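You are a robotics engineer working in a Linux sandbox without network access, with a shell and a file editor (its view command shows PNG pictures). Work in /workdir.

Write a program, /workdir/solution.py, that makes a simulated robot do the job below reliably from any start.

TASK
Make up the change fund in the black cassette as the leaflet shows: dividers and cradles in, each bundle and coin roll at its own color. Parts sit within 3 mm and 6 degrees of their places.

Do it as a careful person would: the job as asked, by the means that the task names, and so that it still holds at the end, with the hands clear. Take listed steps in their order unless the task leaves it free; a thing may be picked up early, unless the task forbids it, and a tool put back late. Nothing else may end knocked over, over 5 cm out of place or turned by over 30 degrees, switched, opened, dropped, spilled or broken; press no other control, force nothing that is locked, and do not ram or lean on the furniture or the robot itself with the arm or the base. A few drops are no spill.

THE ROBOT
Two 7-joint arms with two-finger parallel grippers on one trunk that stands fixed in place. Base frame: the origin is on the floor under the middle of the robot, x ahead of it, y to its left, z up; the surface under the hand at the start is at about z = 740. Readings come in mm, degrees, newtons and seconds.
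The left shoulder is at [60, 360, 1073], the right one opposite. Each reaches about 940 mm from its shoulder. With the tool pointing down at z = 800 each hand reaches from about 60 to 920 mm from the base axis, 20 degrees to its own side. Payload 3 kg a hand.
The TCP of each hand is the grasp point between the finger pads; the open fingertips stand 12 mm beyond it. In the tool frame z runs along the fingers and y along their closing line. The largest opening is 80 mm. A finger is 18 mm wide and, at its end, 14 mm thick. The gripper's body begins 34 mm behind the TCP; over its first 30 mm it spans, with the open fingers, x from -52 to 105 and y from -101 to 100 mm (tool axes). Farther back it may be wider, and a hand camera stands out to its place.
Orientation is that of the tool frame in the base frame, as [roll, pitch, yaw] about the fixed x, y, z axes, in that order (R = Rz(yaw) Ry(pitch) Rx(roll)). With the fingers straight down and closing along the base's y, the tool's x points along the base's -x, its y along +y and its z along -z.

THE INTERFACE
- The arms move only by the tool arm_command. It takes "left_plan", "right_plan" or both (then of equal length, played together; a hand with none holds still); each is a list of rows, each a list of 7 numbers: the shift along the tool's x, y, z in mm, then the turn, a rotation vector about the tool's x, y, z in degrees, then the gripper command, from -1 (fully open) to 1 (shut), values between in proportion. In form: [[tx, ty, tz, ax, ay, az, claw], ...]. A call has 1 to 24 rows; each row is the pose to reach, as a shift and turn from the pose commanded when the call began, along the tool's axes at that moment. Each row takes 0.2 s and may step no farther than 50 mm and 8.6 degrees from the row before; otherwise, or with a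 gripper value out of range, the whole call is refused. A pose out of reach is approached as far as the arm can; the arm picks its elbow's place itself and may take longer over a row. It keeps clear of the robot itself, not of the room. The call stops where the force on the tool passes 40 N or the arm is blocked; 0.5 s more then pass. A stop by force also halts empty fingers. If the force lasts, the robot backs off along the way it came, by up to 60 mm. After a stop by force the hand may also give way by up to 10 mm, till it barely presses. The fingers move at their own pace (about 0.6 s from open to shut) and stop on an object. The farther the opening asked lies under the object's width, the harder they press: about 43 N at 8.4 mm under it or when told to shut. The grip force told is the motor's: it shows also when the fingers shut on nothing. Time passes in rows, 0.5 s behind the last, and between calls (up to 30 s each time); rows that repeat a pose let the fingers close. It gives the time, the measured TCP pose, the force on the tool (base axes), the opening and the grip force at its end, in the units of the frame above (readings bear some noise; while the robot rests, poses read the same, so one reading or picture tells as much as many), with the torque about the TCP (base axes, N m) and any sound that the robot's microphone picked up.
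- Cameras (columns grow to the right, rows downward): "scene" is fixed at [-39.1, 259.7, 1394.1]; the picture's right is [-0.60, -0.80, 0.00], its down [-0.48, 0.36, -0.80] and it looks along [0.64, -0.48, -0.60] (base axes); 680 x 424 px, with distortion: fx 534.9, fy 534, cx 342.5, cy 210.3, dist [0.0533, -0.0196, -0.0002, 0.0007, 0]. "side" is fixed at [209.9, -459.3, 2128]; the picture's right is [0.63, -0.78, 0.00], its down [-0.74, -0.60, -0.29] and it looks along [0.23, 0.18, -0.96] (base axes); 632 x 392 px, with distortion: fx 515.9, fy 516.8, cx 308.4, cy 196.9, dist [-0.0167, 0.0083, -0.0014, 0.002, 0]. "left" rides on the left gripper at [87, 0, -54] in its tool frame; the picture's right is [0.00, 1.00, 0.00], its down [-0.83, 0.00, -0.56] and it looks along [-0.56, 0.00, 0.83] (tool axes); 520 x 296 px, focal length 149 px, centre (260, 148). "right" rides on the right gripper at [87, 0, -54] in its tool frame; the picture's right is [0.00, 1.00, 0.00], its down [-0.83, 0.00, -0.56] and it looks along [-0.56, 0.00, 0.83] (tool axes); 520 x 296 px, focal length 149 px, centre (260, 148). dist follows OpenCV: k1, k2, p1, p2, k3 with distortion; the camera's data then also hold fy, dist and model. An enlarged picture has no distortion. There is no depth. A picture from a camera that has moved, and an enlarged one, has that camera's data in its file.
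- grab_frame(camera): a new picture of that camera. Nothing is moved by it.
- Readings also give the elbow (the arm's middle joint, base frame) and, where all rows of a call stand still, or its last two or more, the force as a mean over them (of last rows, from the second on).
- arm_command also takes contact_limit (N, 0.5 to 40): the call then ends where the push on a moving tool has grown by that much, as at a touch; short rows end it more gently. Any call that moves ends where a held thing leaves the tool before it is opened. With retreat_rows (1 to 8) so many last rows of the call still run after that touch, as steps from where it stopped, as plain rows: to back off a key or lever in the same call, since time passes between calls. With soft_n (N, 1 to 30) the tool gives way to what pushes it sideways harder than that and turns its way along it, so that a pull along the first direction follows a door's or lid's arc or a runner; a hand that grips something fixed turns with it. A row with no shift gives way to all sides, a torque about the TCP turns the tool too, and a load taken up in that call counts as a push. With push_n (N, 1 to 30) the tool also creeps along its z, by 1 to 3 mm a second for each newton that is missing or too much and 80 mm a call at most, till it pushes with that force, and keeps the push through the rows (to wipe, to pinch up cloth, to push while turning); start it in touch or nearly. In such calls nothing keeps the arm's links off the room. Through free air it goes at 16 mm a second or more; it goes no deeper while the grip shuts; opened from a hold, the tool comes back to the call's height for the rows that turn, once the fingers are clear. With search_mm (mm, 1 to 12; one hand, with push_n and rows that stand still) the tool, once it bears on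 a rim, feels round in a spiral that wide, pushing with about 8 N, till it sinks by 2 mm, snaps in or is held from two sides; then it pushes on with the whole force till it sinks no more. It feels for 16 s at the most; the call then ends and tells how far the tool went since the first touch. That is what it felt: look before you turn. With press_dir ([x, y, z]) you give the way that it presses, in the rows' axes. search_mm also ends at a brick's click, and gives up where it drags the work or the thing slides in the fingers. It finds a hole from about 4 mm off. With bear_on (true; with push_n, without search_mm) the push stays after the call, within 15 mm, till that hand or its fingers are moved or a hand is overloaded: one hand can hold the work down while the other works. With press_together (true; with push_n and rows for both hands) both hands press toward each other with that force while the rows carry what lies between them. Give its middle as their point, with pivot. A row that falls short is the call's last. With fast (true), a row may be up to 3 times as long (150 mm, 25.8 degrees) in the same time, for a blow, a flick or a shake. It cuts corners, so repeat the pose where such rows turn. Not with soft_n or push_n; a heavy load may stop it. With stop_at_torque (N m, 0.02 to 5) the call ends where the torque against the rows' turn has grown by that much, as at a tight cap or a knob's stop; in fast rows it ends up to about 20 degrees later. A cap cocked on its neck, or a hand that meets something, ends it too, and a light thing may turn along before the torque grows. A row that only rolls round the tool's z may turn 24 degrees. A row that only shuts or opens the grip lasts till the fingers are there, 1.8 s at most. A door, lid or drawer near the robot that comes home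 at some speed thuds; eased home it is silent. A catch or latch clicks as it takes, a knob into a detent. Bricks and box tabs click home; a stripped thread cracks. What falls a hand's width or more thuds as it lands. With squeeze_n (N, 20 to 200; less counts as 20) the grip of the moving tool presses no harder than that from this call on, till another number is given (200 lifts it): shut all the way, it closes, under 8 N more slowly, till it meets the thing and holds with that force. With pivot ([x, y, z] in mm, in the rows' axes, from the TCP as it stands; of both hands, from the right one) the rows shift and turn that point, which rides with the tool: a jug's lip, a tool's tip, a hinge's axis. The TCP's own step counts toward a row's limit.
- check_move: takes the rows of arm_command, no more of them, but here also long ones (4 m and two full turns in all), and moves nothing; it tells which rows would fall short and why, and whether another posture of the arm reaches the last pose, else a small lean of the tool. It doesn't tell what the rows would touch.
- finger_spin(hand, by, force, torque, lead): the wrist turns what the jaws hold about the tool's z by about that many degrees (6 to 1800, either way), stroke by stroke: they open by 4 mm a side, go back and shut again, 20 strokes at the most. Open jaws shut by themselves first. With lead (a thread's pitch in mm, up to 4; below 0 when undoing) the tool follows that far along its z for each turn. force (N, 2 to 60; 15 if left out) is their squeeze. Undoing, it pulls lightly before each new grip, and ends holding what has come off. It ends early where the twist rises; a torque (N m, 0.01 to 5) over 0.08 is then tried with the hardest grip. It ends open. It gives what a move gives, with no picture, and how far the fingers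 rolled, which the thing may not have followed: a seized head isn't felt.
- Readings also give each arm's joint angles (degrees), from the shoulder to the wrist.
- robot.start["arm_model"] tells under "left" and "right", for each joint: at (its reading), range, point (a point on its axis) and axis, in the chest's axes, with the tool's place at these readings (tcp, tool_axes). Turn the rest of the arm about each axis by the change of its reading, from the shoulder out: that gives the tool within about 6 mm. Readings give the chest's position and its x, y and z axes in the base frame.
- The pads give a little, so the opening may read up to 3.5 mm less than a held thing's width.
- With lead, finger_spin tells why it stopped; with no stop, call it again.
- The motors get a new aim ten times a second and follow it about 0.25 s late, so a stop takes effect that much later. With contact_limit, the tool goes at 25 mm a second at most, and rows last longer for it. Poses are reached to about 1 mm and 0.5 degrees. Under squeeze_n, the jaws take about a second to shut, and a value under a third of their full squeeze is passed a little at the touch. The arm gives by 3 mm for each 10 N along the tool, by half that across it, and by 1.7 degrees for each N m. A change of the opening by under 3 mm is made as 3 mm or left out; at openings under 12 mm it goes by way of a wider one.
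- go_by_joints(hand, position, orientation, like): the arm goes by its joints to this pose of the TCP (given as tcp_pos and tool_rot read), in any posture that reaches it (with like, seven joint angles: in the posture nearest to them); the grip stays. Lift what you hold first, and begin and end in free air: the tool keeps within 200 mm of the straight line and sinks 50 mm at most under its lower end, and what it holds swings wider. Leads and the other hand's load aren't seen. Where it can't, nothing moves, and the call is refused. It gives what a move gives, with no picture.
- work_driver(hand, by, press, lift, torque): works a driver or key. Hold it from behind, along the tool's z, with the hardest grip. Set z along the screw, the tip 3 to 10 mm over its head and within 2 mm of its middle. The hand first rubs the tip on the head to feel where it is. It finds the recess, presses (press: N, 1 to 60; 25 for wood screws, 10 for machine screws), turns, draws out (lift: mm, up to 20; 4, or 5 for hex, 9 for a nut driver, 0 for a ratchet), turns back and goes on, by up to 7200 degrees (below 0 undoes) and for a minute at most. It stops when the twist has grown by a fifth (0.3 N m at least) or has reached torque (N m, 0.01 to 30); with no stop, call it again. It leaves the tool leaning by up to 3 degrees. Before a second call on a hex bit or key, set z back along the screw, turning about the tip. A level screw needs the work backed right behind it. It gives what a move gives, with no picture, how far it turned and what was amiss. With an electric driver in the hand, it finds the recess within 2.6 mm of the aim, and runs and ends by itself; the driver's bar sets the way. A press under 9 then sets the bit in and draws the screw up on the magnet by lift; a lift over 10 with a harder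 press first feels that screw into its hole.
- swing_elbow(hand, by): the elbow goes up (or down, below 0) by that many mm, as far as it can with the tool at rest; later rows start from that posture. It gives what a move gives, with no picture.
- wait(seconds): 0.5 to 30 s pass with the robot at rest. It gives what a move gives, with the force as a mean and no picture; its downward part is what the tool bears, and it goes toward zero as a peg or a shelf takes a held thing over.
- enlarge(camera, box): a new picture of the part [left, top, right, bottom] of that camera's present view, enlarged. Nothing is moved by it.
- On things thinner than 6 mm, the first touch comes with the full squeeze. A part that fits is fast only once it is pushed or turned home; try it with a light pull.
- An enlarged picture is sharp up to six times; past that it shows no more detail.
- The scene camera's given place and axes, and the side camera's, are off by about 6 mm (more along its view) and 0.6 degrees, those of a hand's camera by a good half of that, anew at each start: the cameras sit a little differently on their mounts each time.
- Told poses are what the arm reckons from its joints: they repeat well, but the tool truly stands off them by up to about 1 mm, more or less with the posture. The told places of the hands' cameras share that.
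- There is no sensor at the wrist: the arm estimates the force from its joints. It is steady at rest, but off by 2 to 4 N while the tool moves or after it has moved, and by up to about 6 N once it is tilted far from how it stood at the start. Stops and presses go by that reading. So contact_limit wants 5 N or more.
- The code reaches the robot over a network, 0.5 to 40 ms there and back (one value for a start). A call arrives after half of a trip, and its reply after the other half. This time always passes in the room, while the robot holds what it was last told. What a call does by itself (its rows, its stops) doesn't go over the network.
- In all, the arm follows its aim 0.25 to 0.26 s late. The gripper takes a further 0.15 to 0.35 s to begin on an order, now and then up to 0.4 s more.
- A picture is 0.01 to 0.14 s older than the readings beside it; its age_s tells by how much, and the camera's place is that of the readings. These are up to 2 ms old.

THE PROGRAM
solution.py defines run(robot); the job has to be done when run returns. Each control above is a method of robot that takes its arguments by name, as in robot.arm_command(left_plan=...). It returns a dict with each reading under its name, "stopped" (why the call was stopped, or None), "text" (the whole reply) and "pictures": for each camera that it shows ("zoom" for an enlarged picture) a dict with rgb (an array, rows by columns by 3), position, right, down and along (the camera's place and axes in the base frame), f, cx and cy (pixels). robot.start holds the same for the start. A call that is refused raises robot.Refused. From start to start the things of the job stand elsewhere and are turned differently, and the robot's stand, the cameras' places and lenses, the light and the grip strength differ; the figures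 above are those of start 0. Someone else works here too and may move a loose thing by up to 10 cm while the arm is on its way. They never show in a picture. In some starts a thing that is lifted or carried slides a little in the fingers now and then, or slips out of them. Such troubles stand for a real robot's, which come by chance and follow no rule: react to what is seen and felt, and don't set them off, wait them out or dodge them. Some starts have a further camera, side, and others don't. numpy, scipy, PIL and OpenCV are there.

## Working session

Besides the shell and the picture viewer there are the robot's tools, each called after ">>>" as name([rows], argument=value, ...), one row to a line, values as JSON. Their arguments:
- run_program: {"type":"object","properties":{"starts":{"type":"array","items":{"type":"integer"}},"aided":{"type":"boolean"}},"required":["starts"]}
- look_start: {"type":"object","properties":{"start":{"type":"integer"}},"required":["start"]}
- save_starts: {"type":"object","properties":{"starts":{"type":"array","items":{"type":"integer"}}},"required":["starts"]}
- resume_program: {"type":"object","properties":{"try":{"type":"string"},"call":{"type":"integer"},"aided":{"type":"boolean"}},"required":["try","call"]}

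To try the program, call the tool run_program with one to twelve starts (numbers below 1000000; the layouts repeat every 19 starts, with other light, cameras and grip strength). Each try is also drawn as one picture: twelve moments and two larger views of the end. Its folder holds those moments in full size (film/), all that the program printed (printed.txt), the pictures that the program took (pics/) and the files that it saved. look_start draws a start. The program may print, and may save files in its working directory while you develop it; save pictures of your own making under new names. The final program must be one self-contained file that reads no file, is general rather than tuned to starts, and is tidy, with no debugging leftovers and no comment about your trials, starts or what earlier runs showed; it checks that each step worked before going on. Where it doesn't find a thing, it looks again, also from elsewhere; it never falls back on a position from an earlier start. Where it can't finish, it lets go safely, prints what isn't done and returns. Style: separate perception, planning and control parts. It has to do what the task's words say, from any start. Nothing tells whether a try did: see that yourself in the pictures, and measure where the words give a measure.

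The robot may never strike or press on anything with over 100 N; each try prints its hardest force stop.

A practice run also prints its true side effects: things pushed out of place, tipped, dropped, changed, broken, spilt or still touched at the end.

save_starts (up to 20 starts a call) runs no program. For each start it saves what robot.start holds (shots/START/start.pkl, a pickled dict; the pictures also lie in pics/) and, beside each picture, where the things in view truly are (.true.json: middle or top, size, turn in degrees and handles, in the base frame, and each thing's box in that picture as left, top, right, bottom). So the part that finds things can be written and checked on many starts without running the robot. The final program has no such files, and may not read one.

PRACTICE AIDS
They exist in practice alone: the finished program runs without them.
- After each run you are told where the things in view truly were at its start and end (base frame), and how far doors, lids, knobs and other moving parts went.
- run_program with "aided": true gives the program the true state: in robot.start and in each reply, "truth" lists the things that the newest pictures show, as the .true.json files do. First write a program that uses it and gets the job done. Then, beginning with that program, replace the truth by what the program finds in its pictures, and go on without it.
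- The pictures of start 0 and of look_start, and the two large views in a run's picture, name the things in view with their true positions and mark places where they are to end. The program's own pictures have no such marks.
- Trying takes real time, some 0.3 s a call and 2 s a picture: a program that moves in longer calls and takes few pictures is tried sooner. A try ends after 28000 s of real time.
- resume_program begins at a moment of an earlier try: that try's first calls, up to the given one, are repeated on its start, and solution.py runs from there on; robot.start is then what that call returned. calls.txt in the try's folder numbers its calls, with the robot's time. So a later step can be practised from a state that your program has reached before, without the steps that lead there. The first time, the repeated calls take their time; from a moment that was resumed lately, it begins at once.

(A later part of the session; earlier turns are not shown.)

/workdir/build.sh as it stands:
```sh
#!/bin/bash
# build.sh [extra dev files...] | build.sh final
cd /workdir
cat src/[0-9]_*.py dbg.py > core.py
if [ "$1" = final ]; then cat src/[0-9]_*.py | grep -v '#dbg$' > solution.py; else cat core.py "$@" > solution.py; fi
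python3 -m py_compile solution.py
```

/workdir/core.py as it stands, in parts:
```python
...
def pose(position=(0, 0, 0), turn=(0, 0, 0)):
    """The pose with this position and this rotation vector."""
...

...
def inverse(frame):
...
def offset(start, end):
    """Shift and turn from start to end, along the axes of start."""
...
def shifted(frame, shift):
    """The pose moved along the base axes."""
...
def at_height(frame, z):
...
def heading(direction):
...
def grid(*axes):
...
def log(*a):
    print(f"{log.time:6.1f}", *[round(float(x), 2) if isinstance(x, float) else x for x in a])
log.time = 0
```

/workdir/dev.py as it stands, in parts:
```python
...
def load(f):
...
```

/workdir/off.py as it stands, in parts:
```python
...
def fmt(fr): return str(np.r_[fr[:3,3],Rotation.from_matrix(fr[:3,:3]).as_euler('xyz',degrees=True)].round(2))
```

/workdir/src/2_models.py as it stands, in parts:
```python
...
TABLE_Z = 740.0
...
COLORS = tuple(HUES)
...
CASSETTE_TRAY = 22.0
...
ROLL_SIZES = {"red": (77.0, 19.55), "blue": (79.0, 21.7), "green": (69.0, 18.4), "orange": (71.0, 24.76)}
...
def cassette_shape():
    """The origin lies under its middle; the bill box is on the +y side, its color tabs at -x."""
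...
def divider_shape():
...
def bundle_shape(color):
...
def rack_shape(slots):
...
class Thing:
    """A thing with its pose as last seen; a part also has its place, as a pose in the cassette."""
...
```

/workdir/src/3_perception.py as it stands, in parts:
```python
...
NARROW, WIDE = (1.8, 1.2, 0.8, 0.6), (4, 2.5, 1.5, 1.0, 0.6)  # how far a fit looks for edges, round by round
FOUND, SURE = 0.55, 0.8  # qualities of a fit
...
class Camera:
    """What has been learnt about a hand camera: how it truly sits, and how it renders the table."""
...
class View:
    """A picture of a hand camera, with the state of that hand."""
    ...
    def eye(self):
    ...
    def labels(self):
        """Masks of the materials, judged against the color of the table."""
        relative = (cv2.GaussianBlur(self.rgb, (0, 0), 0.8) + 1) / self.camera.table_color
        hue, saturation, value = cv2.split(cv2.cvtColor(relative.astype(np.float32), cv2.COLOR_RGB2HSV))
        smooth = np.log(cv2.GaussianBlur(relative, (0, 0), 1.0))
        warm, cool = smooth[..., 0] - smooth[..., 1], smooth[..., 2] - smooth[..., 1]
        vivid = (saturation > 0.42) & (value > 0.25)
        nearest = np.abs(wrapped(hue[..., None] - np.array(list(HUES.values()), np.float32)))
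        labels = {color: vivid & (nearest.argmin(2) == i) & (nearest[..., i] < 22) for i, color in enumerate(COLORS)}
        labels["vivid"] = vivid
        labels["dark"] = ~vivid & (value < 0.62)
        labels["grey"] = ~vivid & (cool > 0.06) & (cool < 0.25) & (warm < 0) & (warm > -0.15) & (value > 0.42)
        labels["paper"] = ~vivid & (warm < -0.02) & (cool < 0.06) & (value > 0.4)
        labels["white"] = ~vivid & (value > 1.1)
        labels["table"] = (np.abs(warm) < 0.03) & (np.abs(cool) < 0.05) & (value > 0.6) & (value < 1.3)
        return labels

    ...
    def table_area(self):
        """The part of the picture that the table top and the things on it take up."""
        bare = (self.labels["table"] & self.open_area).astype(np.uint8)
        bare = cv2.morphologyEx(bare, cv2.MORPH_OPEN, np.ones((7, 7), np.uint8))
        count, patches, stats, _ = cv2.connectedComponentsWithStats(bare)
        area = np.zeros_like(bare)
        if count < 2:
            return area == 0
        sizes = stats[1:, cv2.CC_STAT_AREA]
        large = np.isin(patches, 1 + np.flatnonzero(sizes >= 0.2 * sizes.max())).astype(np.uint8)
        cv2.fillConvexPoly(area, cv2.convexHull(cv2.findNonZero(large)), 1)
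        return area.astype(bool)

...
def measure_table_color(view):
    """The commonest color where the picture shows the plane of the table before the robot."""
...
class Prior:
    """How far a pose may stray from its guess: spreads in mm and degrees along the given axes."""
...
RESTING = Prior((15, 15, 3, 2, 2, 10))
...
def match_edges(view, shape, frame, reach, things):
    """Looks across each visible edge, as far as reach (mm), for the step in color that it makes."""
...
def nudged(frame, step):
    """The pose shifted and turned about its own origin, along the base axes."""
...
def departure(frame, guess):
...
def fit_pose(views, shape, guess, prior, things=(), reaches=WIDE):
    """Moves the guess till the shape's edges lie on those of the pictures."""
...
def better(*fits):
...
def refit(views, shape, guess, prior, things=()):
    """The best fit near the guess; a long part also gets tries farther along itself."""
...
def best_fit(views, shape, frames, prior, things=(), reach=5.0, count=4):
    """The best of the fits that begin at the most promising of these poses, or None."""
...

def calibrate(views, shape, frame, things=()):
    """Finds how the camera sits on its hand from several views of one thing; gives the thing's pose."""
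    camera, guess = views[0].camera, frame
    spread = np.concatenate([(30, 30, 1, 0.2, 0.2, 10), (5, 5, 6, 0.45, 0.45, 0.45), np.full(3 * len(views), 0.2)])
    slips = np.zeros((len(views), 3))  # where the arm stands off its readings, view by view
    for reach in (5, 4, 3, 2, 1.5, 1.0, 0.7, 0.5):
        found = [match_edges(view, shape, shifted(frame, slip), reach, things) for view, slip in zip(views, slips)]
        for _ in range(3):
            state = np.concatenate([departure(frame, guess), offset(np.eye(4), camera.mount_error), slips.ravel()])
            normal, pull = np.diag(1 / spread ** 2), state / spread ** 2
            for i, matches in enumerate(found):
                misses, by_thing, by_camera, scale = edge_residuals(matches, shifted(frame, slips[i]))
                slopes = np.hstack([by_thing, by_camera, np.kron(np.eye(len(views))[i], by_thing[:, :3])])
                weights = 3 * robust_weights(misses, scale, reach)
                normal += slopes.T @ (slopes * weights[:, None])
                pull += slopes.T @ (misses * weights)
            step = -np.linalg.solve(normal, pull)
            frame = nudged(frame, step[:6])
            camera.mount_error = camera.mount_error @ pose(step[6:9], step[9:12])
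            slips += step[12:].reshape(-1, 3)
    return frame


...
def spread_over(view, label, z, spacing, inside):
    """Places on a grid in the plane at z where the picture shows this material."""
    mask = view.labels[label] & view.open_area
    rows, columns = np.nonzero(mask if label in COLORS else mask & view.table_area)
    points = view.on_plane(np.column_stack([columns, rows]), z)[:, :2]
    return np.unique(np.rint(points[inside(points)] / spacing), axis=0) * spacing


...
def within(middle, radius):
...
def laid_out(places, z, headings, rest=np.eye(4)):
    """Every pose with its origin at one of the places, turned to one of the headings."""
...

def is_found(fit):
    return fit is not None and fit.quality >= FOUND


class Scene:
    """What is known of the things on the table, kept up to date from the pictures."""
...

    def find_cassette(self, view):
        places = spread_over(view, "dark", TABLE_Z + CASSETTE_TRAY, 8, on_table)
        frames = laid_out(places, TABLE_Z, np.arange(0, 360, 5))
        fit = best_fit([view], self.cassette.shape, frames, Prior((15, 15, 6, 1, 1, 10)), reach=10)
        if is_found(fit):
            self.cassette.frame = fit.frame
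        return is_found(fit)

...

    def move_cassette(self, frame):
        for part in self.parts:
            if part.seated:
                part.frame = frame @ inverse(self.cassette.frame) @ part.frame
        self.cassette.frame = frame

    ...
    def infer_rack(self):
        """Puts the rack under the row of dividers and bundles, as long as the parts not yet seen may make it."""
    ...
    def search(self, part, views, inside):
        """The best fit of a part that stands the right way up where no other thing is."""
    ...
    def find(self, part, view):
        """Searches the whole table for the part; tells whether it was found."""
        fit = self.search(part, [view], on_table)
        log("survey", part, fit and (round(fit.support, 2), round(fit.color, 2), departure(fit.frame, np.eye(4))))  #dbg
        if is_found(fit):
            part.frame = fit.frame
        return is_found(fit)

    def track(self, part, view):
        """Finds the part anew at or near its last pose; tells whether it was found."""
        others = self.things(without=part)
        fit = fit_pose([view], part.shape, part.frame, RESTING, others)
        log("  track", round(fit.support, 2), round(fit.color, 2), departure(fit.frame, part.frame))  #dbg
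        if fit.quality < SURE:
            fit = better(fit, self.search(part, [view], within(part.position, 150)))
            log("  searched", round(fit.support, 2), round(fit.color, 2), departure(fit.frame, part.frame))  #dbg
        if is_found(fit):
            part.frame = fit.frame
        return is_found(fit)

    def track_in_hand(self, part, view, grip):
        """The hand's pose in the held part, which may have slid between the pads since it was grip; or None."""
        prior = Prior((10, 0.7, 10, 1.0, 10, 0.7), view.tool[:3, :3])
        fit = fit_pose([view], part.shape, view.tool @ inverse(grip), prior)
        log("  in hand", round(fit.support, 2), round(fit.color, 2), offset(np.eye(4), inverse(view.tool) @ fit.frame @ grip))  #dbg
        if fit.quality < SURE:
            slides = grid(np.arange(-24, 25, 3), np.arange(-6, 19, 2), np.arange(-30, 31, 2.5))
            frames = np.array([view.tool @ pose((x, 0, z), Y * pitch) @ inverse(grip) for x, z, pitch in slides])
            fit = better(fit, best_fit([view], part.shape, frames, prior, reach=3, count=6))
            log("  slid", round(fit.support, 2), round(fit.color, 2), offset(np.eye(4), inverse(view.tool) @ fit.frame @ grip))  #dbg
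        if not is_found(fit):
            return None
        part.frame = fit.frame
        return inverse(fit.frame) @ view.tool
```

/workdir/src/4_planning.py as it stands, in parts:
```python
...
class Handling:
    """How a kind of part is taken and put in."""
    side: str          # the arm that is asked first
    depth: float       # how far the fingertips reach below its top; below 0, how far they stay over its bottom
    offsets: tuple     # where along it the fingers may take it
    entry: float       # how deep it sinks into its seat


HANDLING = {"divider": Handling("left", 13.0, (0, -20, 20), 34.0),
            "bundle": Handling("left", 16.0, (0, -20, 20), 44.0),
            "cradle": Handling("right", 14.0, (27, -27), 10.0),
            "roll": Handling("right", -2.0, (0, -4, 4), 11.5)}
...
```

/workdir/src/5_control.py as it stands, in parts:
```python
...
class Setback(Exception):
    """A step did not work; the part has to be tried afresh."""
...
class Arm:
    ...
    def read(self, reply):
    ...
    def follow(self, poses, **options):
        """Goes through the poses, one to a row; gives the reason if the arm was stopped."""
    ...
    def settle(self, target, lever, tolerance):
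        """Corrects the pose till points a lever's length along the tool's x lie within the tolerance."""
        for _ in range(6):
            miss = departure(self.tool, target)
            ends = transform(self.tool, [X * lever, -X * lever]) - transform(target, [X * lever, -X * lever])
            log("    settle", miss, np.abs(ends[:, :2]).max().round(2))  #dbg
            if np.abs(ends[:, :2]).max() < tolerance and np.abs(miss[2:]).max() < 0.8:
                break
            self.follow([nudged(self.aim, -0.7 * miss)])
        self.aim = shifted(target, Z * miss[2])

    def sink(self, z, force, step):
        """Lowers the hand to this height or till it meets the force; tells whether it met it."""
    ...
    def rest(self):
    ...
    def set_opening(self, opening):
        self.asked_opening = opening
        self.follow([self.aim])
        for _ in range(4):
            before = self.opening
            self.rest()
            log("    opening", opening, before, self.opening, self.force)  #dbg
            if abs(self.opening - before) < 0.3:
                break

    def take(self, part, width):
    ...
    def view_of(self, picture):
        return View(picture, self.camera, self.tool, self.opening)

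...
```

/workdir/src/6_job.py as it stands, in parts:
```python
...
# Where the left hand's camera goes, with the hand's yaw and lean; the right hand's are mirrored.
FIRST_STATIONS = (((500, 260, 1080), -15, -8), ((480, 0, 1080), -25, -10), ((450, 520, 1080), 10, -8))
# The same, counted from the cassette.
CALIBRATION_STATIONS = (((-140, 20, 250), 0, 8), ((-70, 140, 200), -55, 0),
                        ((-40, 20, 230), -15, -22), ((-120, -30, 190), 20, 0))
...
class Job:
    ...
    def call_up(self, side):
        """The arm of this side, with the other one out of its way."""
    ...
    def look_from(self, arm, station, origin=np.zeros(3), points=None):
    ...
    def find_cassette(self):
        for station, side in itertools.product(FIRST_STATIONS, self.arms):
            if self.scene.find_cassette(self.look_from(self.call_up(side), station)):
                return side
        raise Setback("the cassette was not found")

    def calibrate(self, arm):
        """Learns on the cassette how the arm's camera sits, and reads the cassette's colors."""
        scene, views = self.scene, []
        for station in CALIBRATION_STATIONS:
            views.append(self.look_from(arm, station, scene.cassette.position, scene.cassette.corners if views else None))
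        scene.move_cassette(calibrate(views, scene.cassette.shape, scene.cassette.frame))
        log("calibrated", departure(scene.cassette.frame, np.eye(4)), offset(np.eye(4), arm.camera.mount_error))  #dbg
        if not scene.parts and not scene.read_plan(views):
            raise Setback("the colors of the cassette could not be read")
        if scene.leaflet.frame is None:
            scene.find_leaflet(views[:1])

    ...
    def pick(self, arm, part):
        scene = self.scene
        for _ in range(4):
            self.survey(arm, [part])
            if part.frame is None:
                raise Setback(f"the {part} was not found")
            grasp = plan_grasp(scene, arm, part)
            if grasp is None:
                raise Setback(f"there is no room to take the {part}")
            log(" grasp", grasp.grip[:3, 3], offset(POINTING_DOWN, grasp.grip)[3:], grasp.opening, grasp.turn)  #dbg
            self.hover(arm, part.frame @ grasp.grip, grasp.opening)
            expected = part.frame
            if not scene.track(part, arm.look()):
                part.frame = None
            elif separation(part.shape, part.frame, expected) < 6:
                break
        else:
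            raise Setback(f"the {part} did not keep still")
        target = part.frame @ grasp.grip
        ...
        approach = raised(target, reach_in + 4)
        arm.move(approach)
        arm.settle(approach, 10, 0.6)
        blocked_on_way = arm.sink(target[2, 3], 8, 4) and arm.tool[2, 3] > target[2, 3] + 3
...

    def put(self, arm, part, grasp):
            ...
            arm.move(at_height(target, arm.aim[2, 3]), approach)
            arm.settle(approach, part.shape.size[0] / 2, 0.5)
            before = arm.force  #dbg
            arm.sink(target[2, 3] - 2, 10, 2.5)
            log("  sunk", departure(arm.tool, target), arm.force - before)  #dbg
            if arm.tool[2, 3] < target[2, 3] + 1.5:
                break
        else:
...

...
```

View /workdir/v/a.png

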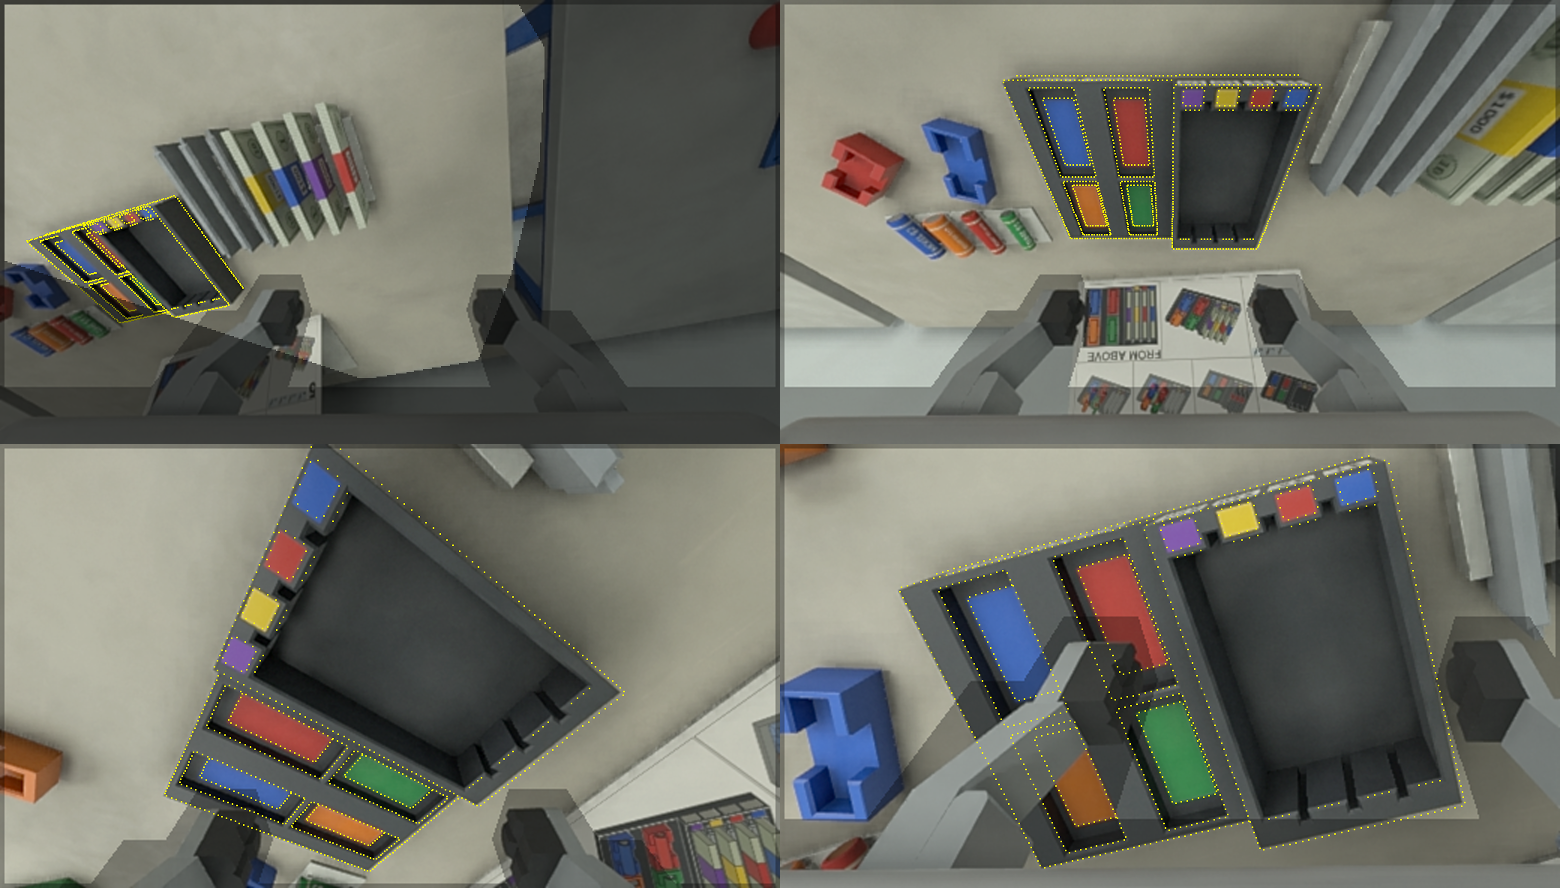

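```bash
cd /workdir && python3 - <<'EOF'
p='src/3_perception.py'; s=open(p).read()
s=s.replace('''def calibrate(views, shape, frame, things=()):
    """Finds how the camera sits on its hand from several views of one thing; gives the thing's pose."""
    camera, guess = views[0].camera, frame
''','''def calibrate(views, shape, seen_at):
    """Finds how the camera sits on its hand from where each view shows one thing; gives the thing's pose."""
    camera, frame = views[0].camera, level(seen_at[0])
    guess, found = frame, [match_edges(view, shape, own, 1.0, ()) for view, own in zip(views, seen_at)]
''')
s=s.replace('''    for reach in (5, 4, 3, 2, 1.5, 1.0, 0.7, 0.5):
        found = [match_edges(view, shape, shifted(frame, slip), reach, things) for view, slip in zip(views, slips)]
        for _ in range(3):''','''    for reach in (20, 4, 1.5, 1.0, 0.7, 0.5):
        if reach < 2:
            found = [match_edges(view, shape, shifted(frame, slip), reach, ()) for view, slip in zip(views, slips)]
        for _ in range(3):''')
s=s.replace('''def calibrate(''','''def level(frame):
    """The pose set flat on the table."""
    return at_height(pose(frame[:3, 3], Z * heading(frame[:3, 0])), TABLE_Z)


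def calibrate(''',1)
a=s.index("    def find_cassette(self, view)"); b=s.index("    def move_cassette")
s=s[:a]+'''    def locate_cassette(self, view, inside):
        """The cassette's pose as this view shows it, or None."""
        places = spread_over(view, "dark", TABLE_Z + CASSETTE_TRAY, 8, inside)
        frames = laid_out(places, TABLE_Z, np.arange(0, 360, 5))
        things = self.things(without=self.cassette)
        fit = best_fit([view], self.cassette.shape, frames, Prior((15, 15, 6, 0.7, 0.7, 10)), things, reach=10)
        log("  locate cassette", fit and (round(fit.support, 2), round(fit.color, 2), departure(fit.frame, np.eye(4))))  #dbg
        return fit.frame if is_found(fit) else None

    def refit_cassette(self, view, things):
        record("cassette", view, self)  #dbg
        fit = better(*(fit_pose([view], self.cassette.shape, level(self.cassette.frame), Prior((10, 10, 1.5, 0.2, 0.2, 5)),
                                things, reaches) for reaches in (NARROW, WIDE)))
        log("  cassette", fit.support, fit.color, departure(fit.frame, self.cassette.frame))  #dbg
        if fit.support >= FOUND:
            self.move_cassette(fit.frame)
        return fit.support >= FOUND

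'''+s[b:]
s=s.replace('''rows, columns = np.nonzero(mask if label in COLORS else mask & view.table_area)''','''rows, columns = np.nonzero(mask & view.table_area if label == "grey" else mask)''')
s=s.replace('''        cv2.fillConvexPoly(area, cv2.convexHull(cv2.findNonZero(large)), 1)
        return area.astype(bool)''','''        cv2.fillConvexPoly(area, cv2.convexHull(cv2.findNonZero(large)), 1)
        return cv2.erode(area, np.ones((5, 5), np.uint8)).astype(bool)''')
s=s.replace('''        labels = {color: vivid & (nearest.argmin(2) == i) & (nearest[..., i] < 22) for i, color in enumerate(COLORS)}
''','''        tinted = (saturation > 0.3) & (value > 0.2)
        labels = {color: tinted & (nearest.argmin(2) == i) & (nearest[..., i] < 22) for i, color in enumerate(COLORS)}
''')
a=s.index("    def track(self, part, view)")
s=s[:a]+'''    def track(self, part, view):
        """Finds the part anew at or near its last pose; tells whether it was found."""
        record("track", view, self, part)  #dbg
        others = self.things(without=part)
        fit = refit([view], part.shape, part.frame, RESTING, others)
        log("  track", round(fit.support, 2), round(fit.color, 2), departure(fit.frame, part.frame))  #dbg
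        if fit.quality < SURE:
            fit = better(fit, self.search(part, [view], within(part.position, 150)))
            log("  searched", round(fit.support, 2), round(fit.color, 2), departure(fit.frame, part.frame))  #dbg
        if is_found(fit):
            part.frame = fit.frame
        return is_found(fit)

    def track_in_hand(self, part, view, grip):
        """The hand's pose in the held part, which may have slid between the pads since it was grip; or None."""
        record("hand", view, self, part, grip)  #dbg
        prior, guess = Prior((6, 0.7, 4, 0.2, 6, 0.4), view.tool[:3, :3]), view.tool @ inverse(squared(grip))
        fit = refit([view], part.shape, guess, prior)
        log("  in hand", round(fit.support, 2), round(fit.color, 2), offset(np.eye(4), inverse(view.tool) @ fit.frame @ squared(grip)))  #dbg
        if fit.quality < SURE:
            slides = grid(np.arange(-24, 25, 3), np.arange(-6, 19, 2), np.arange(-30, 31, 2.5))
            frames = np.array([view.tool @ pose((x, 0, z), Y * pitch) @ inverse(squared(grip)) for x, z, pitch in slides])
            fit = better(fit, best_fit([view], part.shape, frames, prior, reach=3, count=6))
            log("  slid", round(fit.support, 2), round(fit.color, 2), offset(np.eye(4), inverse(view.tool) @ fit.frame @ squared(grip)))  #dbg
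        if not is_found(fit):
            return None
        part.frame = fit.frame
        return inverse(fit.frame) @ view.tool
'''
s=s.replace('''def is_found(fit)''','''def squared(grip):
    """The hand's pose in a part as shut fingers make it: the pads flat on two faces, the part midway between them."""
    axis = np.abs(grip[:3, 1]).argmax()
    normal = np.eye(3)[axis] * np.sign(grip[axis, 1])
    result = pose(turn=Rotation.align_vectors(normal, grip[:3, 1])[0].as_rotvec(degrees=True)) @ grip
    result[:3, 3] = grip[:3, 3] * (1 - np.abs(normal))
    return result


def is_found(fit)''')
s=s.replace('''        fit = self.search(part, [view], on_table)
''','''        record("find", view, self, part)  #dbg
        fit = self.search(part, [view], on_table)
''')
open(p,'w').write(s)

p='src/5_control.py'; s=open(p).read()
s=s.replace('''        self.follow([self.aim])
        for _ in range(4):
            before = self.opening
            self.rest()
            log("    opening", opening, before, self.opening, self.force)  #dbg
            if abs(self.opening - before) < 0.3:
                break
''','''        self.follow([self.aim])
        log("    opening", opening, self.opening, self.force)  #dbg
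''')
s=s.replace("        return View(picture, self.camera, self.tool, self.opening)","        log.pictures += 1  #dbg\n        return View(picture, self.camera, self.tool, self.opening)")
s=s.replace("self.follow([nudged(self.aim, -0.7 * miss)])","self.follow([nudged(self.aim, -0.5 * miss)])").replace("np.abs(miss[2:]).max() < 0.8","np.abs(miss[3:]).max() < 0.7")
open(p,'w').write(s)

p='src/6_job.py'; s=open(p).read()
s=s.replace("FIRST_STATIONS = (((500, 260, 1080), -15, -8), ((480, 0, 1080), -25, -10), ((450, 520, 1080), 10, -8))","FIRST_STATIONS = (((480, 0, 1080), -20, -8), ((480, 260, 1080), 0, -8), ((450, 520, 1080), 10, -8))")
s=s.replace('''            if self.scene.find_cassette(self.look_from(self.call_up(side), station)):
                return side''','''            self.scene.cassette.frame = self.scene.locate_cassette(self.look_from(self.call_up(side), station), on_table)
            if self.scene.cassette.frame is not None:
                return side''')
s=s.replace('''        scene, views = self.scene, []
        for station in CALIBRATION_STATIONS:
            views.append(self.look_from(arm, station, scene.cassette.position, scene.cassette.corners if views else None))
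        scene.move_cassette(calibrate(views, scene.cassette.shape, scene.cassette.frame))
''','''        scene, cassette, views, seen_at = self.scene, self.scene.cassette, [], []
        for station in 2 * CALIBRATION_STATIONS:
            view = self.look_from(arm, station, cassette.position, cassette.corners if views else None)
            frame = scene.locate_cassette(view, within(cassette.position, 40 if views else 140))
            if frame is not None:
                views.append(view)
                seen_at.append(frame)
                scene.move_cassette(frame)
            if len(views) == len(CALIBRATION_STATIONS):
                break
        else:
            raise Setback(f"the {arm.side} hand's camera did not make out the cassette")
        scene.move_cassette(calibrate(views, cassette.shape, seen_at))
''')
s=s.replace("arm.settle(approach, 10, 0.6)","arm.settle(approach, 10, 0.9)")
s=s.replace("arm.settle(approach, part.shape.size[0] / 2, 0.5)","arm.settle(approach, part.shape.size[0] / 2, HANDLING[part.shape.kind].play)")
s=s.replace("arm.sink(target[2, 3] - 2, 10, 2.5)","arm.sink(target[2, 3] - 3, 10, 2.5)").replace("target[2, 3] + 1.5:","target[2, 3] + 3.5:")
open(p,'w').write(s)
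p='src/4_planning.py'; s=open(p).read()
s=s.replace("    entry: float       # how deep it sinks into its seat\n","    entry: float       # how deep it sinks into its seat\n    play: float        # how far off it may be as it enters\n")
s=s.replace("34.0),","34.0, 0.6),").replace("44.0),","44.0, 1.0),").replace("10.0),","10.0, 0.8),").replace("11.5)}","11.5, 0.7)}")
open(p,'w').write(s)
EOF
cat > dbg.py <<'EOF'


import pickle as _pickle
np.set_printoptions(precision=2, suppress=True, linewidth=220, legacy='1.25')
def log(*a):
    print(f"{log.time:6.1f}", *[round(float(x), 2) if isinstance(x, float) else x for x in a])
log.time = 0
log.pictures = -2
log.recording = True
def _describe(t):
    return dict(kind=t.shape.kind, color=t.shape.color, size=t.shape.size, frame=t.frame, place=t.place, seated=t.seated)
def record(tag, view, scene, part=None, grip=None):
    if not log.recording: return
    with open('cases.pkl', 'ab') as f:
        _pickle.dump(dict(tag=tag, t=log.time, picture=log.pictures, told=view.told, tool=view.tool, opening=view.opening,
                          mount_error=view.camera.mount_error, table=view.camera.table_color, grip=grip,
                          part=None if part is None else scene.parts.index(part), parts=[_describe(p) for p in scene.parts],
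                          fixed=[_describe(t) for t in (scene.cassette, scene.leaflet, scene.rack)]), f)
EOF
cat >> off.py <<'EOF'
log.recording=False
_shapes={}
def shape_of(d):
    k=(d['kind'],d['color'],round(d['size'][1]))
    if k not in _shapes:
        _shapes[k]=rack_shape(round(d['size'][1]/38)) if k[0]=='rack' else globals()[k[0]+'_shape'](*([k[1]] if k[1] else []))
    return _shapes[k]
def cases(run):
    pics=[f for f in sorted(glob.glob(f'runs/{run}/pics/*.png'),key=lambda f:int(f.split('/')[-1].split('_')[0])) if '/000_' not in f]
    with open(glob.glob(f'runs/{run}/**/cases.pkl',recursive=True)[0],'rb') as f:
        while True:
            try: c=pickle.load(f)
            except EOFError: return
            c['file']=pics[c['picture']-1]; yield c
def revive(c):
    v=View(dev.load(c['file']),Camera(c['table'],c['mount_error']),c['tool'],c['opening'])
    assert np.abs(v.told-c['told']).max()<.2,c['file']
    sc=Scene(); mk=lambda d:Thing(shape_of(d),d['frame'],d['place'],d['seated'])
    sc.cassette,sc.leaflet,sc.rack=map(mk,c['fixed']); sc.parts=[mk(d) for d in c['parts']]
    return v,sc,(None if c['part'] is None else sc.parts[c['part']])
EOF
./build.sh x2.py; cat > t2.py <<'EOF'
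from off import *
cs=cassette_shape()
for run,C0 in (('011_start0',(625,-230,740)),('011_start1',(625,-30,740)),('011_start4',(675,-80,740))):
  F=sorted(glob.glob(f'runs/{run}/pics/*.png')); F=[f for f in F if '/000_' not in f]
  z=[i for i,f in enumerate(F) if 'zoom' in f]
  for i in (z[0],z[3]):
    cam=Camera(); V=[view(f,cam) for f in F[i-1:i+3]]; sc=Scene(); t=time.time()
    seen=[sc.locate_cassette(v,within(np.array(C0),40)) for v in V]
    C1=calibrate(V,cs,seen); print(fmt(C1),offset(np.eye(4),cam.mount_error),round(time.time()-t,1))
  sc.cassette.frame=pose(C0)
  cam=Camera(); cam.table_color=measure_table_color(view(F[z[0]-1],cam))
  v=view(F[z[2]+1],cam)
  sc.parts=[Thing(bundle_shape(c),place=pose()) for c in('red','blue','yellow','purple')]+[Thing(divider_shape(),place=pose()) for _ in range(3)]
  for p in sc.parts:
        if sc.find(p,v): sc.infer_rack()
  cam=Camera(); cam.table_color=measure_table_color(view(F[z[3]-1],cam)); v=view(F[z[5]+1],cam)
  sc.parts=[Thing(f(c),place=pose()) for f in (cradle_shape,roll_shape) for c in ROLL_SIZES]
  for p in sc.parts: sc.find(p,v)
EOF
python3 t2.py | grep -v "locate\|bundle"
```

```text
[ 624.85 -229.32  739.67    0.04    0.09   -0.05] [ 0.44  0.16 -1.86  0.19  0.29  0.22] 2.8
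[ 623.81 -228.69  739.44    0.11    0.21   -0.14] [ 0.96 -1.36  3.76 -0.46  0.22  0.14] 3.4
   0.0 survey divider (0.78, 0.88, array([546.71, -39.29, 767.1 ,  -0.02,  -0.02,  -0.88]))
   0.0 survey divider (0.77, 1.0, array([547.03,  36.34, 766.97,   0.07,   0.01,  -1.27]))
   0.0 survey divider (0.65, 0.99, array([546.8 ,  -0.83, 766.96,  -0.03,  -0.03,  -0.89]))
   0.0 survey red cradle (0.97, 1.0, array([ 614.89, -580.88,  754.22,    0.69,   -0.33,  -52.66]))
   0.0 survey blue cradle (0.89, 1.0, array([ 606.17, -454.5 ,  754.43,    0.41,   -0.54,  -18.26]))
   0.0 survey green cradle (0.94, 1.0, array([ 450.52, -643.24,  754.39,   -0.37,    0.09,   51.43]))
   0.0 survey orange cradle (0.78, 0.94, array([ 393.01, -413.47,  753.65,    0.06,    0.24,    1.62]))
   0.0 survey red roll (0.93, 1.0, array([ 718.61, -491.8 ,  754.69,    0.  ,    0.03,    4.02]))
   0.0 survey blue roll (0.91, 0.98, array([ 724.61, -594.44,  755.99,    0.  ,   -0.12,    3.16]))
   0.0 survey green roll (0.89, 0.92, array([ 714.97, -440.03,  754.2 ,    0.  ,   -0.03,    4.59]))
   0.0 survey orange roll (0.95, 1.0, array([ 721.77, -543.38,  757.41,    0.01,   -0.08,    3.61]))Traceback (most recent call last):
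  File "/workdir/t2.py", line 9, in <module>
    C1=calibrate(V,cs,seen); print(fmt(C1),offset(np.eye(4),cam.mount_error),round(time.time()-t,1))
  File "/workdir/core.py", line 786, in calibrate
    guess, found = frame, [match_edges(view, shape, own, 1.0, ()) for view, own in zip(views, seen_at)]
                           ~~~~~~~~~~~^^^^^^^^^^^^^^^^^^^^^^^^^^^
  File "/workdir/core.py", line 670, in match_edges
    edges, local = shape.edges, inverse(view.frame) @ frame
                                ~~~~~~~~~~~~~~~~~~~~^~~~~~~
ValueError: matmul: Input operand 1 does not have enough dimensions (has 0, gufunc core with signature (n?,k),(k,m?)->(n?,m?) requires 1)
```

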